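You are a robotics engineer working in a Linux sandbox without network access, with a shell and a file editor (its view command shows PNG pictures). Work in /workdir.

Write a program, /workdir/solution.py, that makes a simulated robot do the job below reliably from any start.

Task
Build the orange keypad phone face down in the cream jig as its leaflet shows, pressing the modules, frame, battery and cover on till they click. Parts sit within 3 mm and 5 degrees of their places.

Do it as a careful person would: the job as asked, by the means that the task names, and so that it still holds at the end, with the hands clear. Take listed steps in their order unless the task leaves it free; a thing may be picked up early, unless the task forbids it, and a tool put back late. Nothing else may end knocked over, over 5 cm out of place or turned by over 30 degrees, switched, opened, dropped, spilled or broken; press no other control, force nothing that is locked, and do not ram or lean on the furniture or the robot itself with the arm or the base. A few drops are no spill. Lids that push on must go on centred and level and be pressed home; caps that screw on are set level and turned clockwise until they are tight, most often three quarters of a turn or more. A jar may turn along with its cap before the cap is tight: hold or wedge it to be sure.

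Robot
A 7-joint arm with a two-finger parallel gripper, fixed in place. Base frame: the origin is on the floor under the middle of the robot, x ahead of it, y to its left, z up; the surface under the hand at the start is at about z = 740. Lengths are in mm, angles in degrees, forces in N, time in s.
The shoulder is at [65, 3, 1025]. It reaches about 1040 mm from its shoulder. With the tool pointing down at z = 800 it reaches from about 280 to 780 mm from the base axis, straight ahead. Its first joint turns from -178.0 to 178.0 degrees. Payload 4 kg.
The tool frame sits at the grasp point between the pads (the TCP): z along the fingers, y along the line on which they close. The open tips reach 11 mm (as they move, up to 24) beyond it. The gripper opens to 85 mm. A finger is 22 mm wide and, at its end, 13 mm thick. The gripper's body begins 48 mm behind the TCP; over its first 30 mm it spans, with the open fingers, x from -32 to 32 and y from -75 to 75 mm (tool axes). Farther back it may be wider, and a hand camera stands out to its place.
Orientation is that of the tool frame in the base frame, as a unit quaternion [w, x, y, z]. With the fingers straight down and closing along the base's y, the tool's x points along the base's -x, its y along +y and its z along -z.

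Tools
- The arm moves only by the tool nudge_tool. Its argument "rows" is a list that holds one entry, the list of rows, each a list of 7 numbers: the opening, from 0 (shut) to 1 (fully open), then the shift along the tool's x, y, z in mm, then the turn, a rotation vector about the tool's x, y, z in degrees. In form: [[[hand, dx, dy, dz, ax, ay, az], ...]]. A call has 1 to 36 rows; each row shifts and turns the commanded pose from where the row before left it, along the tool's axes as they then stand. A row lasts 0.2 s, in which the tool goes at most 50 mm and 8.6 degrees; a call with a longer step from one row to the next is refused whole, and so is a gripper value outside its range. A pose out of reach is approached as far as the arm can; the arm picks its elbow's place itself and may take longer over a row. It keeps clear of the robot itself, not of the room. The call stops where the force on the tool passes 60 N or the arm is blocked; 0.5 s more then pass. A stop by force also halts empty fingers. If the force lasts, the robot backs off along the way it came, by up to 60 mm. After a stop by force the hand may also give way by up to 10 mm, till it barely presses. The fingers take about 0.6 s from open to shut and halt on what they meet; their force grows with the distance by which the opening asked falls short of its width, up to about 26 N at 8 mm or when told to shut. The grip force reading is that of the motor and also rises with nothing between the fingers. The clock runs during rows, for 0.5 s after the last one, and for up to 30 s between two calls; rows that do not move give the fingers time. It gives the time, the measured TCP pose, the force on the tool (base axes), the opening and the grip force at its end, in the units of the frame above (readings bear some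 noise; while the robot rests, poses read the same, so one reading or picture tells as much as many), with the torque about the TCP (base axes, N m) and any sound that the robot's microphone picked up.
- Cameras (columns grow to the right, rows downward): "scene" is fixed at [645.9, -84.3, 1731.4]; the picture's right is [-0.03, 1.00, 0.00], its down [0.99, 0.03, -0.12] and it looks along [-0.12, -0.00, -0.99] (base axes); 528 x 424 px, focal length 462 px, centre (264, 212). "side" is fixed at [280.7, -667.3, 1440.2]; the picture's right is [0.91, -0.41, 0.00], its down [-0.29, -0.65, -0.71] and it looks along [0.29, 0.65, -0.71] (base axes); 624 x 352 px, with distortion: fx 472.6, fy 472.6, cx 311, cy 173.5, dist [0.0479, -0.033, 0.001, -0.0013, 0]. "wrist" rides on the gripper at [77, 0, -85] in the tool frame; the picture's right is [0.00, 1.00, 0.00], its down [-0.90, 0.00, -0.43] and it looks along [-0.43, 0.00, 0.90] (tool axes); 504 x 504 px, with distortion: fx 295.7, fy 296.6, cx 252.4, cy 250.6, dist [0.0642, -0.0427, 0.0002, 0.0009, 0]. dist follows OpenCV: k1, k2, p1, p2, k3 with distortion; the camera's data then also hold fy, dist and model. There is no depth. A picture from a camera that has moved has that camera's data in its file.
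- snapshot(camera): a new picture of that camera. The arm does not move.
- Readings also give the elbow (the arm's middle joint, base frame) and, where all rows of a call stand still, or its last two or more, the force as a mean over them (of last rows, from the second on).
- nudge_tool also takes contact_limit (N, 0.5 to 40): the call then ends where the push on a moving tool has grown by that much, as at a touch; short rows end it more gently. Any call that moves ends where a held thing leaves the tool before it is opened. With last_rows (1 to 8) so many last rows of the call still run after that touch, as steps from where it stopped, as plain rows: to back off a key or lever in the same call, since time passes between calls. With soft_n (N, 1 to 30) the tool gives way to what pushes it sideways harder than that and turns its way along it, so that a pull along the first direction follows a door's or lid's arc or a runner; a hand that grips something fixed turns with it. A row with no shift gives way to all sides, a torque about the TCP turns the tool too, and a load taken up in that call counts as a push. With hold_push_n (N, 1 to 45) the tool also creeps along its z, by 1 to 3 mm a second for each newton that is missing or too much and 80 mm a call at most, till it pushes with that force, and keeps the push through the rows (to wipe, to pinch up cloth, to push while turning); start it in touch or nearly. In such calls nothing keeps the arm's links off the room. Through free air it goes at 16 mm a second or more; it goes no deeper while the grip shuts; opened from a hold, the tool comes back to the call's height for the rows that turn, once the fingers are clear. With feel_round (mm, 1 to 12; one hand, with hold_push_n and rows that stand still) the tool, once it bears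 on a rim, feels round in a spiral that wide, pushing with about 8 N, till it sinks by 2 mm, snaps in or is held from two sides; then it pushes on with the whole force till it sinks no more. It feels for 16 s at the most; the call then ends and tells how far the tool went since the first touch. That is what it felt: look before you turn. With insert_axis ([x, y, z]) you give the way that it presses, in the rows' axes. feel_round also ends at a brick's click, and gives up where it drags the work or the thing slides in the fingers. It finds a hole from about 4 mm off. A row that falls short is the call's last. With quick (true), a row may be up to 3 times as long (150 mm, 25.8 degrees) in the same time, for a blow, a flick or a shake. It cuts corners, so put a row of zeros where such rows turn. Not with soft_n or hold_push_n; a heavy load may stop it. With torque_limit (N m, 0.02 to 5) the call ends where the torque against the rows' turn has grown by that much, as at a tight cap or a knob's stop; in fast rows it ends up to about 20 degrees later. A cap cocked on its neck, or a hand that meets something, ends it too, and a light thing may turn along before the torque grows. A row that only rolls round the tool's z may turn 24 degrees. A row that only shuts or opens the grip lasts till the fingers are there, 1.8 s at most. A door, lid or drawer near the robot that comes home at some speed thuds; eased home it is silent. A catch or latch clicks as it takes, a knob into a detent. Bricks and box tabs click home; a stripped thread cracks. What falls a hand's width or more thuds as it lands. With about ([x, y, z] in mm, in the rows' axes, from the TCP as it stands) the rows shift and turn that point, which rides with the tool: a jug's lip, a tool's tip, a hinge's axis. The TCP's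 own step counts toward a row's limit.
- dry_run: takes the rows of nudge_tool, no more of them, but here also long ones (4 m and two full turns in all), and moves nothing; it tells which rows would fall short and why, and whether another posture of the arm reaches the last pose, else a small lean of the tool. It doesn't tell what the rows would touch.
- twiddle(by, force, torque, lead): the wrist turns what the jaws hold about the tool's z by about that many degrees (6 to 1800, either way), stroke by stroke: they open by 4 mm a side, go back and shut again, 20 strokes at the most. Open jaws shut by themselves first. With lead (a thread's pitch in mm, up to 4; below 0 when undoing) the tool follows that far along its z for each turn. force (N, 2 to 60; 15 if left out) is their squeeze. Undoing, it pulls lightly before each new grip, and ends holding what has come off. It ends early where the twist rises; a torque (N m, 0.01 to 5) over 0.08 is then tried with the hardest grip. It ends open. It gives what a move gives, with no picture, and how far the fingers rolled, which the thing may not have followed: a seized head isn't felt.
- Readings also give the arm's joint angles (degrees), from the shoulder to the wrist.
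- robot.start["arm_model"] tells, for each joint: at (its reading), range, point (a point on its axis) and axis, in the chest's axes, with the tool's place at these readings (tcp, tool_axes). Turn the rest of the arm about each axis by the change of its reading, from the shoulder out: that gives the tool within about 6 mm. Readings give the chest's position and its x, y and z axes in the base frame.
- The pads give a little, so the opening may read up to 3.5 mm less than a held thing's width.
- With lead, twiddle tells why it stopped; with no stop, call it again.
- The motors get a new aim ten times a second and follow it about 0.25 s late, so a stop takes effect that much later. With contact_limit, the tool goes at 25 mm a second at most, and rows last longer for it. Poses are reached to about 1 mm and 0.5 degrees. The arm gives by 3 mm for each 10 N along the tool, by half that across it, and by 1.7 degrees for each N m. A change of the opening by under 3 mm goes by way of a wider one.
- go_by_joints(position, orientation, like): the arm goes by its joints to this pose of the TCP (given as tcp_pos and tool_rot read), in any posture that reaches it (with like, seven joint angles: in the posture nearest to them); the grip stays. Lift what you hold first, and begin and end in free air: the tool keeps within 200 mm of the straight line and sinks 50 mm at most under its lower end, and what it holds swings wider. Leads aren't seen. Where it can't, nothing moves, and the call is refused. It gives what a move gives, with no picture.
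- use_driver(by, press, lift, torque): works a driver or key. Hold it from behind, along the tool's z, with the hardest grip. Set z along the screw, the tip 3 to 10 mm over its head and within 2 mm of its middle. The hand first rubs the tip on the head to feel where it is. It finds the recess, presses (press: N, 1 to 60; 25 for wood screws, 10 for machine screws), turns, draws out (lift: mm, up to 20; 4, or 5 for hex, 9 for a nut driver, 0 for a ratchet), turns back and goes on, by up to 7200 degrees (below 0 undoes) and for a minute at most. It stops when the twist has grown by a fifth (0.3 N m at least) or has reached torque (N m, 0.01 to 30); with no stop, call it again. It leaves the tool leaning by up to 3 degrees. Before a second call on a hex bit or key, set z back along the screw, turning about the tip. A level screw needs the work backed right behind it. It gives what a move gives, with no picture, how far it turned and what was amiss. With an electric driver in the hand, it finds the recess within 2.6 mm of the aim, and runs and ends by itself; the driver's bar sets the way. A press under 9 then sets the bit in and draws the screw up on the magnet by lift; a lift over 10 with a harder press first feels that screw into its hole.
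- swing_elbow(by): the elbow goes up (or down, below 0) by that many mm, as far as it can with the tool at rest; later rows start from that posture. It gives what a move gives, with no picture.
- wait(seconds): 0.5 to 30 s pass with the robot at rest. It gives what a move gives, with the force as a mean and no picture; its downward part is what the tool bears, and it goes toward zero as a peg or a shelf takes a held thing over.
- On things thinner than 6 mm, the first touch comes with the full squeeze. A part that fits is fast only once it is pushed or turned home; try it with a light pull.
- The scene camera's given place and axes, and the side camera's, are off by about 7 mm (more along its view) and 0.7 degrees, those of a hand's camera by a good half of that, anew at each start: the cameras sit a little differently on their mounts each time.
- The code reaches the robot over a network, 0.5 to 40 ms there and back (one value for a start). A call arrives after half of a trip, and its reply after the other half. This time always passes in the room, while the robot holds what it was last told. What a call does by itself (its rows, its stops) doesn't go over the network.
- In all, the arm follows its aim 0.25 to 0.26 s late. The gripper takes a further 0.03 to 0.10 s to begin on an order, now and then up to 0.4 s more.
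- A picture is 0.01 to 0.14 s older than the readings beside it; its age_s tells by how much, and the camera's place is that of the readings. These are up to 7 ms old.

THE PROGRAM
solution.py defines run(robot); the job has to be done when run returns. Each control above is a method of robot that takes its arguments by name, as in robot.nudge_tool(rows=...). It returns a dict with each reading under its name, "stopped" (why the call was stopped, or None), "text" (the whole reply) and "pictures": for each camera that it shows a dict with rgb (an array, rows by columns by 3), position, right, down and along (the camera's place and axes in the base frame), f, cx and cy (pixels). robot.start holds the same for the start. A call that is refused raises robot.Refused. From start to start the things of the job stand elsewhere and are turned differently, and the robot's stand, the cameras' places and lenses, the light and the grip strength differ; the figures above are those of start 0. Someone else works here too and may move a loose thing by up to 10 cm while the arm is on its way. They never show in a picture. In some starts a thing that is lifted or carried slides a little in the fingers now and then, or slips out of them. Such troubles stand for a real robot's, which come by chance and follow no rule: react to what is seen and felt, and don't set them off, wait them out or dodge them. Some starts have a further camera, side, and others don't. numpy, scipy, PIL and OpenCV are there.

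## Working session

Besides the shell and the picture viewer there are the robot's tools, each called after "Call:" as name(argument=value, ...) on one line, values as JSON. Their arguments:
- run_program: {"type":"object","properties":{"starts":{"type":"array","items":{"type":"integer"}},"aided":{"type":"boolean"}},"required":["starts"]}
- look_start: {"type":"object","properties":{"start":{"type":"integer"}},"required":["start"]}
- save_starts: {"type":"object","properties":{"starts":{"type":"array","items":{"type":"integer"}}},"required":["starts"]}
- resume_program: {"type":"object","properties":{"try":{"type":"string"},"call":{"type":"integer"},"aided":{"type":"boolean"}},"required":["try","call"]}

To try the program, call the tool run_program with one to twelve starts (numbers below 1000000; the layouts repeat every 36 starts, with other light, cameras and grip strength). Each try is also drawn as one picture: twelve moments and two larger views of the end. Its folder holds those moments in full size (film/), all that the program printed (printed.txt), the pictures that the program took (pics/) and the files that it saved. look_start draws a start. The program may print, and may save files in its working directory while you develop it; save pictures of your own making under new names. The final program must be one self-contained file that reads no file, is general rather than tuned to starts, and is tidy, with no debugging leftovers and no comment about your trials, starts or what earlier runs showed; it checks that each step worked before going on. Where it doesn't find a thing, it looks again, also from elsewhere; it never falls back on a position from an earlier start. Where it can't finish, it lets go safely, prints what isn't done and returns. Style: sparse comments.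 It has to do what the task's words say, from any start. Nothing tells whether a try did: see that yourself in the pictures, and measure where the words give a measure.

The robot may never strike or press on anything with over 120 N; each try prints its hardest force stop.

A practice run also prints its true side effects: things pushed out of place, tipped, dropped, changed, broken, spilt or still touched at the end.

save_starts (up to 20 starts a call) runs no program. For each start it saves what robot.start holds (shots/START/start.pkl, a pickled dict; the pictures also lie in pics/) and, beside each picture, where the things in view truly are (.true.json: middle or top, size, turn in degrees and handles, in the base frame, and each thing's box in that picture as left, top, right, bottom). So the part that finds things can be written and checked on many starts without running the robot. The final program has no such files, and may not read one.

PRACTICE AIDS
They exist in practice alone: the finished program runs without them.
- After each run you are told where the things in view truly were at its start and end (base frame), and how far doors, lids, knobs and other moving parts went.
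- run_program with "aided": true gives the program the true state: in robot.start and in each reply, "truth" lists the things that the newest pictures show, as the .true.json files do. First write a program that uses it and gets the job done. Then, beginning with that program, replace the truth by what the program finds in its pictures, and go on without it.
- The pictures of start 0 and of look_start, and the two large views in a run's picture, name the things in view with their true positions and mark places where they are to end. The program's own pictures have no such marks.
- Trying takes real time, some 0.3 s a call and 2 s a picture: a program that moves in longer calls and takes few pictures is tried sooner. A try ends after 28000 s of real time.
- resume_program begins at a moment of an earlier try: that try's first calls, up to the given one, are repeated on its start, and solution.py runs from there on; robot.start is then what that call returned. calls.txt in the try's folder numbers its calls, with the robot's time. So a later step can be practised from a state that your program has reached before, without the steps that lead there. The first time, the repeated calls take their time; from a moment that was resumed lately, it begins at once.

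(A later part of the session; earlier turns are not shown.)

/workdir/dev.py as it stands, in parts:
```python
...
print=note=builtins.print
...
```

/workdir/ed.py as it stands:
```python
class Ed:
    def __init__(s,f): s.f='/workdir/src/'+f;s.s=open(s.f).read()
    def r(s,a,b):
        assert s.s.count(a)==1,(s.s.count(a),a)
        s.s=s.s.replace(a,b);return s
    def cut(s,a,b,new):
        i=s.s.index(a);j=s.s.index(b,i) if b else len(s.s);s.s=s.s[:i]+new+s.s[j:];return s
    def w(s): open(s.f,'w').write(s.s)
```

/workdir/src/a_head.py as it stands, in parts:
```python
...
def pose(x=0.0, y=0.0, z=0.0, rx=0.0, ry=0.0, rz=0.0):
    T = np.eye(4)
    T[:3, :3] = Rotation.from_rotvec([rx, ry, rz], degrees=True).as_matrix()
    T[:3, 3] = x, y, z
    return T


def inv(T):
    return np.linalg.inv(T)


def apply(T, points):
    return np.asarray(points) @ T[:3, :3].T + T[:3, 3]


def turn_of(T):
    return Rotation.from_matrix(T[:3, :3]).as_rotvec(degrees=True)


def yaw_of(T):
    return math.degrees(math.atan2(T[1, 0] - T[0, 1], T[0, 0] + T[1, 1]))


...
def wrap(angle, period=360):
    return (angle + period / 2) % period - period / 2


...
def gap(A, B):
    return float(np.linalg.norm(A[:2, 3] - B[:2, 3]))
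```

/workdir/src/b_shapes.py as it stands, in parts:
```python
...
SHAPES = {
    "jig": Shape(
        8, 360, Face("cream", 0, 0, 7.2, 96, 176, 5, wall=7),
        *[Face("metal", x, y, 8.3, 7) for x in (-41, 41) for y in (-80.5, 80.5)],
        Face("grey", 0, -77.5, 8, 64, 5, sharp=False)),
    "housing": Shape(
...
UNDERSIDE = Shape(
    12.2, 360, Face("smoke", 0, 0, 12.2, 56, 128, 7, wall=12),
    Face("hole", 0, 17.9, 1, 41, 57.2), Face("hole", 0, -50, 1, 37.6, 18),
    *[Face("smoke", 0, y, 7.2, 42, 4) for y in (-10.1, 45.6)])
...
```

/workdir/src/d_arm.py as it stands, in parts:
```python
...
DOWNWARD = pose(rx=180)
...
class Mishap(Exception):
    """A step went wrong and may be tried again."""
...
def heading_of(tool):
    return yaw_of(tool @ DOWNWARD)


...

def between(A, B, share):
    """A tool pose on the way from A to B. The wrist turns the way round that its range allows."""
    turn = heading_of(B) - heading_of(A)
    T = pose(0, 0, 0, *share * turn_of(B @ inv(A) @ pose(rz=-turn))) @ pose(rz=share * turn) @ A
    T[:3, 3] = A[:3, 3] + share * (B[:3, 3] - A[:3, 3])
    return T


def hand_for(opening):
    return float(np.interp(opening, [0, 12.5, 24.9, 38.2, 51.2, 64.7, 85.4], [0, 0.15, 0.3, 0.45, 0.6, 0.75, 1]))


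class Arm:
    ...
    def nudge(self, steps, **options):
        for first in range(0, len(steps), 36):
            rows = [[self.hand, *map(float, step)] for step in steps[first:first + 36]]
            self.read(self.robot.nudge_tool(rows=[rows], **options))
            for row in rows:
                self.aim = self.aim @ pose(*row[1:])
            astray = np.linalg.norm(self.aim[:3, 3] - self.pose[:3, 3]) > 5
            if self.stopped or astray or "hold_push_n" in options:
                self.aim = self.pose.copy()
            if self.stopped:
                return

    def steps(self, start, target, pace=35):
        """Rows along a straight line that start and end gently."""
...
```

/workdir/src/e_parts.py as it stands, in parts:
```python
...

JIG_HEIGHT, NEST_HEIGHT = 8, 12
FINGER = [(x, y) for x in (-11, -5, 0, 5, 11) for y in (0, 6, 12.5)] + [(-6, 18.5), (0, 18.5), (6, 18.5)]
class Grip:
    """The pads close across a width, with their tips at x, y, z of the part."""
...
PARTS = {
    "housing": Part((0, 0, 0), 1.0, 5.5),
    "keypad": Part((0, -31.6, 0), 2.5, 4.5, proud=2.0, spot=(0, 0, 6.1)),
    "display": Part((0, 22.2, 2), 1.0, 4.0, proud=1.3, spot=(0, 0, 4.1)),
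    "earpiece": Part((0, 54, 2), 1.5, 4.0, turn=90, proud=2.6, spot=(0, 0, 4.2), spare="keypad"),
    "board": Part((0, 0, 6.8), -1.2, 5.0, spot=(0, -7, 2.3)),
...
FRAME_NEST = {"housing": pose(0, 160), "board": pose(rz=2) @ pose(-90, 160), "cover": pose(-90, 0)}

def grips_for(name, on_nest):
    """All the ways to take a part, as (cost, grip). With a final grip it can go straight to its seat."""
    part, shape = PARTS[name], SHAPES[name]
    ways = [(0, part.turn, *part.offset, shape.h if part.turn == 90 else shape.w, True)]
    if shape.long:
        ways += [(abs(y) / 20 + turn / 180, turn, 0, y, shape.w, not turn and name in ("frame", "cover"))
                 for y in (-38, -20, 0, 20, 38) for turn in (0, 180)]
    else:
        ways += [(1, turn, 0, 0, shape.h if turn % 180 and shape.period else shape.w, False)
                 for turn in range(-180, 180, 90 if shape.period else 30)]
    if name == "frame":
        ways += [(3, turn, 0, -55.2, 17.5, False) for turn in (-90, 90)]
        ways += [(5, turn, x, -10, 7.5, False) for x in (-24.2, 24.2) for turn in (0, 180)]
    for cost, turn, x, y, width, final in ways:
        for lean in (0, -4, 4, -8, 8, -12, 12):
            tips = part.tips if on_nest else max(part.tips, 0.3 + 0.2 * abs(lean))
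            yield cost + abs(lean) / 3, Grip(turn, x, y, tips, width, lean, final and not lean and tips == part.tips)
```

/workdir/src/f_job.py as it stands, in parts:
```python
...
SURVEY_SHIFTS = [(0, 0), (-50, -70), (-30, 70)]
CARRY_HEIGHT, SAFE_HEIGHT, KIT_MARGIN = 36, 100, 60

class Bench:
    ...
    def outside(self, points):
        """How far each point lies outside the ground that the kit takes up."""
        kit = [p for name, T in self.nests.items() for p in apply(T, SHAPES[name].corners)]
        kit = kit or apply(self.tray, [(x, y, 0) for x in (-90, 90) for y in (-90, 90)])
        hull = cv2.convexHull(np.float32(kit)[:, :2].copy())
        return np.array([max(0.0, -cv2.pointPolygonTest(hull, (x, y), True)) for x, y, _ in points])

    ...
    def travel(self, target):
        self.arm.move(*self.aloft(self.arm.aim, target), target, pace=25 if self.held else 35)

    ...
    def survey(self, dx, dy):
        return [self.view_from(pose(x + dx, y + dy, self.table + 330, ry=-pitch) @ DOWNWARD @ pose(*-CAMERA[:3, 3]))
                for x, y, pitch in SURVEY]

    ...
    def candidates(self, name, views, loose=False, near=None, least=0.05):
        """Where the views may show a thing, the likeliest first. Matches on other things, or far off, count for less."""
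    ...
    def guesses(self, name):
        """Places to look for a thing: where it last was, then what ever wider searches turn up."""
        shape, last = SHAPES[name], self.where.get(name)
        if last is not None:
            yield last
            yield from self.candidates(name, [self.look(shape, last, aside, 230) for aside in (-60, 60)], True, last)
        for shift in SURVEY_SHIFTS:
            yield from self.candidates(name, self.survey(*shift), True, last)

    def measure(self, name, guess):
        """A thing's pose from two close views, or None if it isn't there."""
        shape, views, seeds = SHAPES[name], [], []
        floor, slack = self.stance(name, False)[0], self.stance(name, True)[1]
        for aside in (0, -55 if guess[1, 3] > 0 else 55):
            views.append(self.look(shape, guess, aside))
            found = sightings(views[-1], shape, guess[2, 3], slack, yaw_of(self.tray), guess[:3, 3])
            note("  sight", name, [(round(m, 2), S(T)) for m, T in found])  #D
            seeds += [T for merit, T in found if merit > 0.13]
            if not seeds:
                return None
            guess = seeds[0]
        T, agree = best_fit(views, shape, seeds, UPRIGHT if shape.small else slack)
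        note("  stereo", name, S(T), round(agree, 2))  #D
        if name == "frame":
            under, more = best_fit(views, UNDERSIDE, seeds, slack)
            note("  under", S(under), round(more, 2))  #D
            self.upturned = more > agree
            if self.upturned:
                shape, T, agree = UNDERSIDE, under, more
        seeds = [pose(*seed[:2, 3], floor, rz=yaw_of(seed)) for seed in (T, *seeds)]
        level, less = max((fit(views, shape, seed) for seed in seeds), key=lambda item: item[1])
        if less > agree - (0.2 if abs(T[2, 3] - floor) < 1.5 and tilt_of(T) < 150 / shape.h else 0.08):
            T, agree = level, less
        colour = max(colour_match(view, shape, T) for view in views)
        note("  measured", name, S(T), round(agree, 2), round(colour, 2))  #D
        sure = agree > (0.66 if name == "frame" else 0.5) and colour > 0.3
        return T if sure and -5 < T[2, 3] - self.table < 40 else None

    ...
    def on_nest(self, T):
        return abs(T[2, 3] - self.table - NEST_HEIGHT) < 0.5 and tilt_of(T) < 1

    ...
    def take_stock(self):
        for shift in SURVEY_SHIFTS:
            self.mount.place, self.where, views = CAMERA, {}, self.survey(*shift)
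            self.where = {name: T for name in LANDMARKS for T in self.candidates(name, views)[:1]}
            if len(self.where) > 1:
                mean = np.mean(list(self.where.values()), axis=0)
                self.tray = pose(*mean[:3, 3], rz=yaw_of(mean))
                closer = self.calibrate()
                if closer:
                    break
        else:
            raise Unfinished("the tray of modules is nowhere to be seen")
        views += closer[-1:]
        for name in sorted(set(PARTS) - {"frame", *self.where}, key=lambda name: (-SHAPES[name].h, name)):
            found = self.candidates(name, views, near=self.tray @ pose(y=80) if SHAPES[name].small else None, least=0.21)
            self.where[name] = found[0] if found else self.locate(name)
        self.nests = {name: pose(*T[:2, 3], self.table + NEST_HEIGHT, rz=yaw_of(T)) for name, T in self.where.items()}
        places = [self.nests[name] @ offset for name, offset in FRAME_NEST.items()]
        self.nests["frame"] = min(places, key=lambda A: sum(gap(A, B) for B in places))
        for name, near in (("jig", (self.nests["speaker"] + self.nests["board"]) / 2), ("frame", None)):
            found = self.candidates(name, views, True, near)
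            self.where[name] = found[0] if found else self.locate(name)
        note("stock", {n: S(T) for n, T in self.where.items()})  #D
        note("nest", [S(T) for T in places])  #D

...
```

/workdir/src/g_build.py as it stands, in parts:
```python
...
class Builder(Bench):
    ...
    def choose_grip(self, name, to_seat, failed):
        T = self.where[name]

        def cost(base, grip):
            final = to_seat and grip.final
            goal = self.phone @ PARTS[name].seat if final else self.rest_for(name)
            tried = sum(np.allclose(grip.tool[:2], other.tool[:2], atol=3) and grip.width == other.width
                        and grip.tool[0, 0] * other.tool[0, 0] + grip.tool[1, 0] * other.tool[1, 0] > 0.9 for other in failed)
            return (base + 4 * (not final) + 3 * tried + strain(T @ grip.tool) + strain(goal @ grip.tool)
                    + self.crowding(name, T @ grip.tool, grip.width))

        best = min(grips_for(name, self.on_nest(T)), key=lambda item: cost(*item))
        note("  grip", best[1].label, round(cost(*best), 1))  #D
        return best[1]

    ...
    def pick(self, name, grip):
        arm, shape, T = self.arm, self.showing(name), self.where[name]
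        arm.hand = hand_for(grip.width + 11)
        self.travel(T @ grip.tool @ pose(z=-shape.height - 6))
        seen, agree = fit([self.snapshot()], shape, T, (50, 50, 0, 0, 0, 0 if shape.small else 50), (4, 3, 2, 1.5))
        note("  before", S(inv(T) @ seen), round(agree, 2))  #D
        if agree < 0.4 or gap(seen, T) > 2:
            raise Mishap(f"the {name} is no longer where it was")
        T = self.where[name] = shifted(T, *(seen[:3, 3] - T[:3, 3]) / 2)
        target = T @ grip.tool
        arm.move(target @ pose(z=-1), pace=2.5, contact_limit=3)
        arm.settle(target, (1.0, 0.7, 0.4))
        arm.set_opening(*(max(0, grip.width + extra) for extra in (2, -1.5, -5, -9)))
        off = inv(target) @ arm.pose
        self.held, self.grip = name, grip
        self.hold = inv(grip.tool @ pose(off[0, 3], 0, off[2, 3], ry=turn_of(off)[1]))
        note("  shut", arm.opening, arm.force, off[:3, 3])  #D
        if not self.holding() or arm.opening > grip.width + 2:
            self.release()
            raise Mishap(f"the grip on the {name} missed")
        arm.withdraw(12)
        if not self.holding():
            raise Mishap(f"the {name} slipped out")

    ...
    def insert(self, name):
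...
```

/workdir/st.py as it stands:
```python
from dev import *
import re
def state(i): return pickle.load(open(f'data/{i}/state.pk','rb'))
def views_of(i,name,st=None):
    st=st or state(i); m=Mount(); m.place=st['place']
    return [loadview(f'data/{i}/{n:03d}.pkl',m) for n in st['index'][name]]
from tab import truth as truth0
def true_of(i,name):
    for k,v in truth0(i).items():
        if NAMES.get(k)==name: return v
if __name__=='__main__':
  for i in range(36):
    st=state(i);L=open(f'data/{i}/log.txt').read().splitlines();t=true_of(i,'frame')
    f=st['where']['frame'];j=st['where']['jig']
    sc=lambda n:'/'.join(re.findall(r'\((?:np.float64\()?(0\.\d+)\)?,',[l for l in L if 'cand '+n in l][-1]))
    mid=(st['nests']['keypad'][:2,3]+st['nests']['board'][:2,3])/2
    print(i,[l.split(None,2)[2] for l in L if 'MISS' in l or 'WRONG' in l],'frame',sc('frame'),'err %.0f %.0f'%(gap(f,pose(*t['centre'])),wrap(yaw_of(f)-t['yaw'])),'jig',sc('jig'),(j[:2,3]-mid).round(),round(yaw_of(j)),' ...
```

View /workdir/v/o.png

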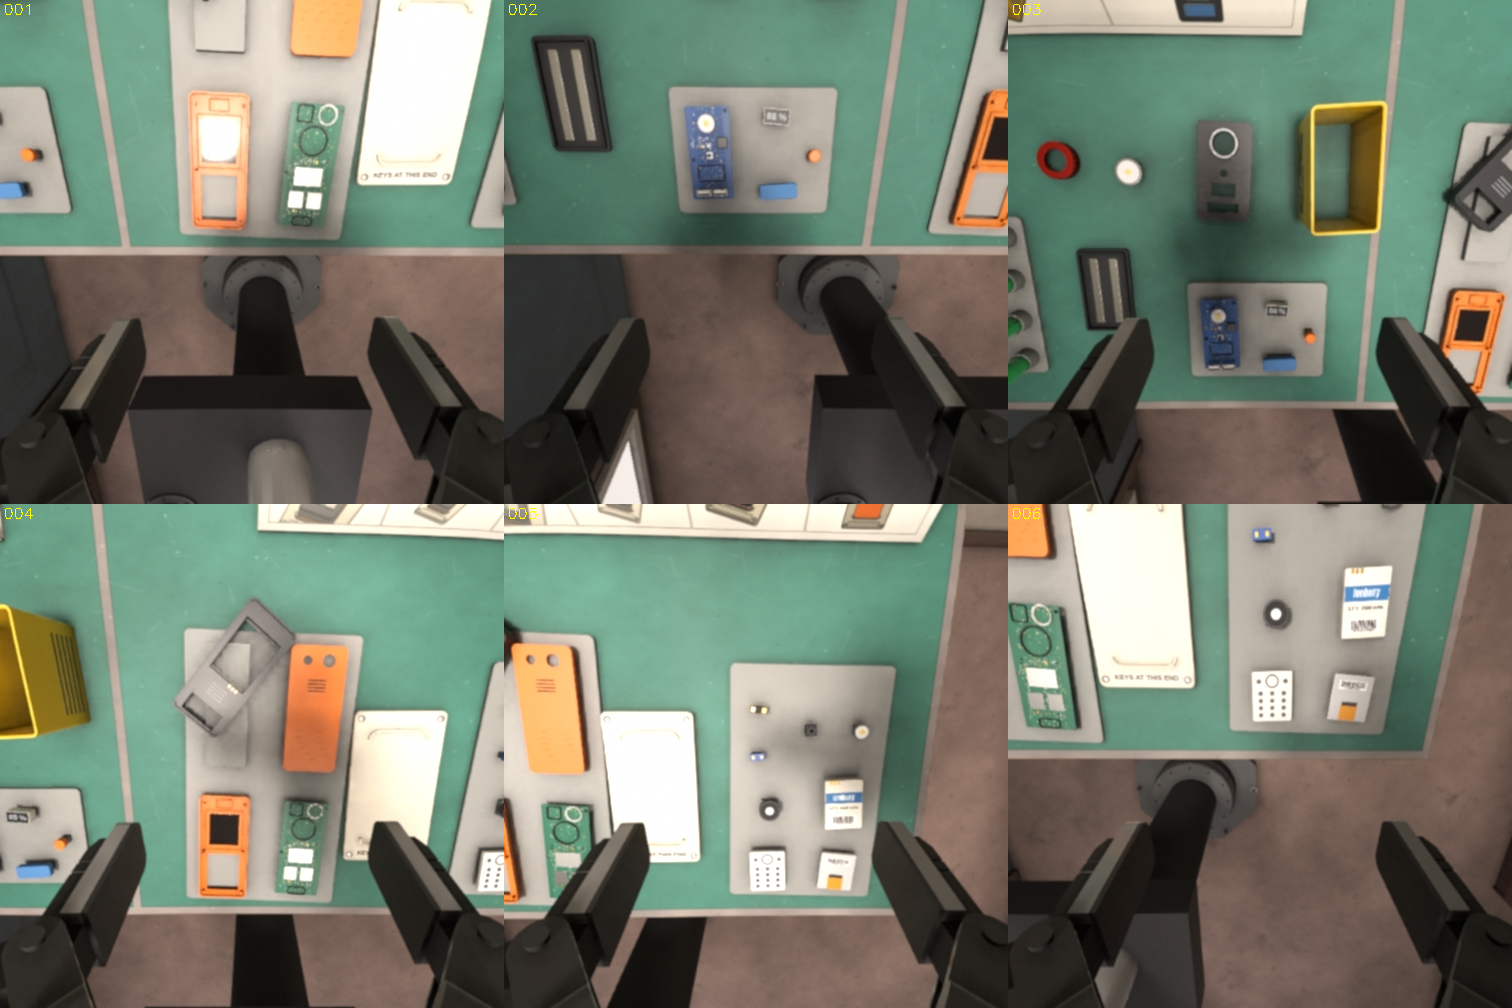

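```bash
cd /workdir; python - <<'E'
from st import *
for i in range(36):
    st=state(i);t=true_of(i,'frame');N=st['nests']
    pl=[N[n]@o for n,o in FRAME_NEST.items()];n=min(pl,key=lambda A:sum(gap(A,B) for B in pl))
    print(i,apply(inv(n),t['centre']).round(),round(wrap(t['yaw']-yaw_of(n))),t['tilt'],end=' | ' if i%3<2 else '\n')
E
cat t2.py; cat tab.py | head -30
```

```text
0 [ 214. -107.    5.] 44 4 | 1 [-0. -1.  7.] 0 0 | 2 [-32.   8.   5.] 90 9
3 [209.   5.   0.] 165 12 | 4 [ 6. 35.  7.] 142 0 | 5 [169. -44.   3.] 152 7
6 [ 220. -237.    2.] 145 6 | 7 [-43.  17.   2.] 5 12 | 8 [ 146. -195.    3.] -157 9
9 [231.  57.  -1.] 125 4 | 10 [235. -28.   2.] 55 10 | 11 [193. -24.   2.] -20 8
12 [ 232. -134.    5.] -141 4 | 13 [12. 35.  5.] 168 7 | 14 [ 225. -223.    1.] -68 11
15 [-51.  -7.   1.] -177 13 | 16 [ 1. 22.  7.] 35 0 | 17 [ 161. -119.    2.] 160 3
18 [ 168. -158.    6.] 114 3 | 19 [-18.  33.   7.] -74 0 | 20 [ 182. -180.    4.] -46 4
21 [187. -86.   3.] 93 0 | 22 [250. -42.   3.] -143 8 | 23 [245.   4.   0.] 126 12
24 [209.  -7.   1.] -178 8 | 25 [191.  17.  -1.] -170 4 | 26 [ 139. -244.    1.] 7 170
27 [-11.  64.   2.] -87 11 | 28 [276.  28.  -5.] -86 0 | 29 [-30.  -4.   4.] -12 12
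30 [ 228. -179.    5.] 7 2 | 31 [256. -43.   4.] -98 2 | 32 [ 165. -196.    7.] -39 4
33 [ 198. -165.    4.] -8 2 | 34 [ 209. -221.    2.] -157 7 | 35 [280. -72.   2.] -94 4
from st import *
import dev
from multiprocessing import Pool
cv2.setNumThreads(1)
class Fake(Bench):
    def __init__(s,st):
        s.table,s.tray,s.where,s.nests=740.,st['tray'],st['where'],st['nests'];s.upturned=False
    def look(s,*a): return s.V.pop(0)
def one(i):
    st=state(i);b=Fake(st);R={}
    for name in (sys.argv[1:] or [n for n in st['index'] if n!='frame']):
        out=[];dev.note=lambda *a:out.append(a)
        b.V=views_of(i,name,st);t=true_of(i,name);g=st['where'][name]
        if t and gap(g,pose(*t['centre']))>10: g=pose(*t['centre'][:2],752)
        t0=time.time();T=b.measure(name,g)
        d={a[0].strip():a for a in out}
        if 'measured' not in d: R[name]=None;continue
        z=float(d['stereo'][2].split()[2]);ag,col=d['measured'][3:5]
        m=[float(x) for x in d['measured'][2].strip('()').replace('|','').split()]
        e=(m[0]-t['centre'][0],m[1]-t['centre'][1],wrap(m[5]-t['yaw'],SHAPES[name].period or 1e-6)) if t else (0,0,wrap(m[5]+90,180))
        R[name]=(T is not None,*e,m[2],z,d['stereo'][3],ag,col,time.time()-t0)
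    return R
if __name__=='__main__':
    R=Pool(2).map(one,range(36))
    for name in R[0]:
        A=np.array([r[name] for r in R if r[name]],float)
        print('%-9s'%name,'fail',[i for i,r in enumerate(R) if not r[name] or not r[name][0]],'notlevel',[i for i,r in enumerate(R) if r[name] and r[name][4] not in (740,752)],'maxerr',abs(A[:,1:4]).max(0),'z %.1f..%.1f'%(A[:,5].min(),A[:,5].max()),'agree min %.2f med %.2f'%(A[:,7].min(),np.median(A[:,7])),'loss %.2f'%(A[:,6]-A[:,7]).max(),'col min %.2f'%A[:,8].min(),'t %.1f'%A[:,9].mean())
    pickle.dump(R,open('t2.pk','wb'))
import json,pickle,numpy as np
def truth(i):
    T={}
    for c in ['scene','wrist','side']:
        try: d=json.load(open(f'shots/{i}/pics/000_{c}.true.json'))
        except: continue
        for t in d['things']: T.setdefault(t['name'],t)
    return T
if __name__=='__main__':
    names=[]
    for i in range(36):
        for n in truth(i):
            if n not in names: names.append(n)
    for n in names:
        print(n)
        for i in range(36):
            t=truth(i).get(n)
            if t and (n in('middle frame','shell board','module board') or i<6 or t['tilt']): print('  ',i,t['centre'],t['size'],t['yaw'],t['tilt'],t['foot_top_z'],[k for k in t if k not in('name','centre','size','yaw','tilt','foot_top_z','box')])
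    for i in range(36):
        d=pickle.load(open(f'shots/{i}/start.pkl','rb'))
        print(i,d['tcp_pos'],d['tool_rot'],d['joint angles'],list(d['pictures']),d['chest position'],d['pictures']['wrist']['f'],d['pictures']['wrist']['rgb'].shape)
```

```bash
cd /workdir; python - <<'E'
from ed import Ed
Ed('d_arm.py').cut('def between(','def hand_for','''def between(A, B, share):
    """A tool pose on the way from A to B. The wrist turns the way round that its range allows."""
    ends = np.array([[*T[:3, 3], *turn_of(T @ DOWNWARD @ pose(rz=-heading_of(T))), heading_of(T)] for T in (A, B)])
    *leaning, heading = ends[0] + share * (ends[1] - ends[0])
    return pose(*leaning) @ pose(rz=heading) @ DOWNWARD


''').r('''            if self.stopped:
                return

    def steps''','''            if self.stopped or astray:
                return

    def steps''').w()
Ed('e_parts.py').cut('def grips_for','@@' if 0 else None,'''def grips_for(name, on_nest, upturned):
    """All the ways to take a part, as (cost, grip). With a final grip it can go straight to its seat."""
    part, shape = PARTS[name], SHAPES[name]
    ways = [(0, part.turn, *part.offset, shape.h if part.turn == 90 else shape.w, True)]
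    if shape.long:
        ways += [(abs(y) / 20 + turn / 180, turn, 0, y, shape.w, not turn and name in ("frame", "cover"))
                 for y in (-38, -20, 0, 20, 38) for turn in (0, 180)]
    else:
        ways += [(1, turn, 0, 0, shape.h if turn % 180 and shape.period else shape.w, False)
                 for turn in range(-180, 180, 90 if shape.period else 30)]
    if name == "frame" and not upturned:
        ways += [(3, turn, 0, -55.2, 17.5, False) for turn in (-90, 90)]
        ways += [(5, turn, x, -10, 7.5, False) for x in (-24.2, 24.2) for turn in (0, 180)]
    for cost, turn, x, y, width, final in ways:
        floor = LEDGE_HEIGHT if name == "frame" and width < shape.w else -9 if on_nest else 0
        for lean in (0, -4, 4, -8, 8, -12, 12):
            tips = max(part.tips, floor + 0.3 + 0.2 * abs(lean))
            yield cost + abs(lean) / 3, Grip(turn, x, y, tips, width, lean, final and not lean and tips == part.tips)
''').r('JIG_HEIGHT, NEST_HEIGHT = 8, 12','JIG_HEIGHT, NEST_HEIGHT, LEDGE_HEIGHT = 8, 12, 5.7').w()
Ed('f_job.py').r('36, 100, 60','36, 100, 40').r('''        kit = [p for name, T in self.nests.items() for p in apply(T, SHAPES[name].corners)]
''','''        kit = [p for name, T in self.nests.items()
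               for p in apply(T, SHAPES["keypad" if SHAPES[name].small else name].corners)]
''').r('''        for shift in SURVEY_SHIFTS:
            yield from self.candidates(name, self.survey(*shift), True, last)''','''        for shift in reversed(SURVEY_SHIFTS):
            yield from self.candidates(name, self.survey(*shift), True)''').r('''found = self.candidates(name, views, True, near)''','''found = self.candidates(name, views, True, near, least=0.3)''').r('''        sure = agree > (0.66 if name == "frame" else 0.5) and colour > 0.3''','''        sure = agree > {SHAPES["frame"]: 0.66, UNDERSIDE: 0.6}.get(shape, 0.5) and colour > 0.3''').w()
Ed('g_build.py').r('grips_for(name, self.on_nest(T))','grips_for(name, self.on_nest(T), self.upturned)').r('''        self.travel(T @ grip.tool @ pose(z=-shape.height - 6))
''','''        approach = T @ grip.tool @ pose(z=-shape.height - 6)
        self.travel(approach)
        if np.linalg.norm(arm.pose[:3, 3] - approach[:3, 3]) > 4:
            raise Mishap(f"the {name} is out of reach this way")
''').w()
E
python - <<'E'
import sys; sys.path.insert(0,'/workdir')
from dev import *
A=pose(600,50,800,rx=42)@pose(rz=90)@DOWNWARD;B=pose(700,20,800,rx=-42)@pose(rz=-90)@DOWNWARD
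for s in (0,.25,.5,.75,1): T=between(A,B,s);print(T[:3,3],T[:3,2],heading_of(T))
print(np.abs(between(A,B,1)-B).max())
E
python mk.py
```

```text
[600.  50. 800.] [ 0.    0.67 -0.74] 89.99999999999997
[625.   42.5 800. ] [ 0.    0.36 -0.93] 44.99999999999998
[650.  35. 800.] [-0. -0. -1.] -1.935437127162089e-14
[675.   27.5 800. ] [-0.   -0.36 -0.93] -45.000000000000014
[700.  20. 800.] [-0.   -0.67 -0.74] -90.00000000000003
4.939123294081993e-16
1253 lines
```

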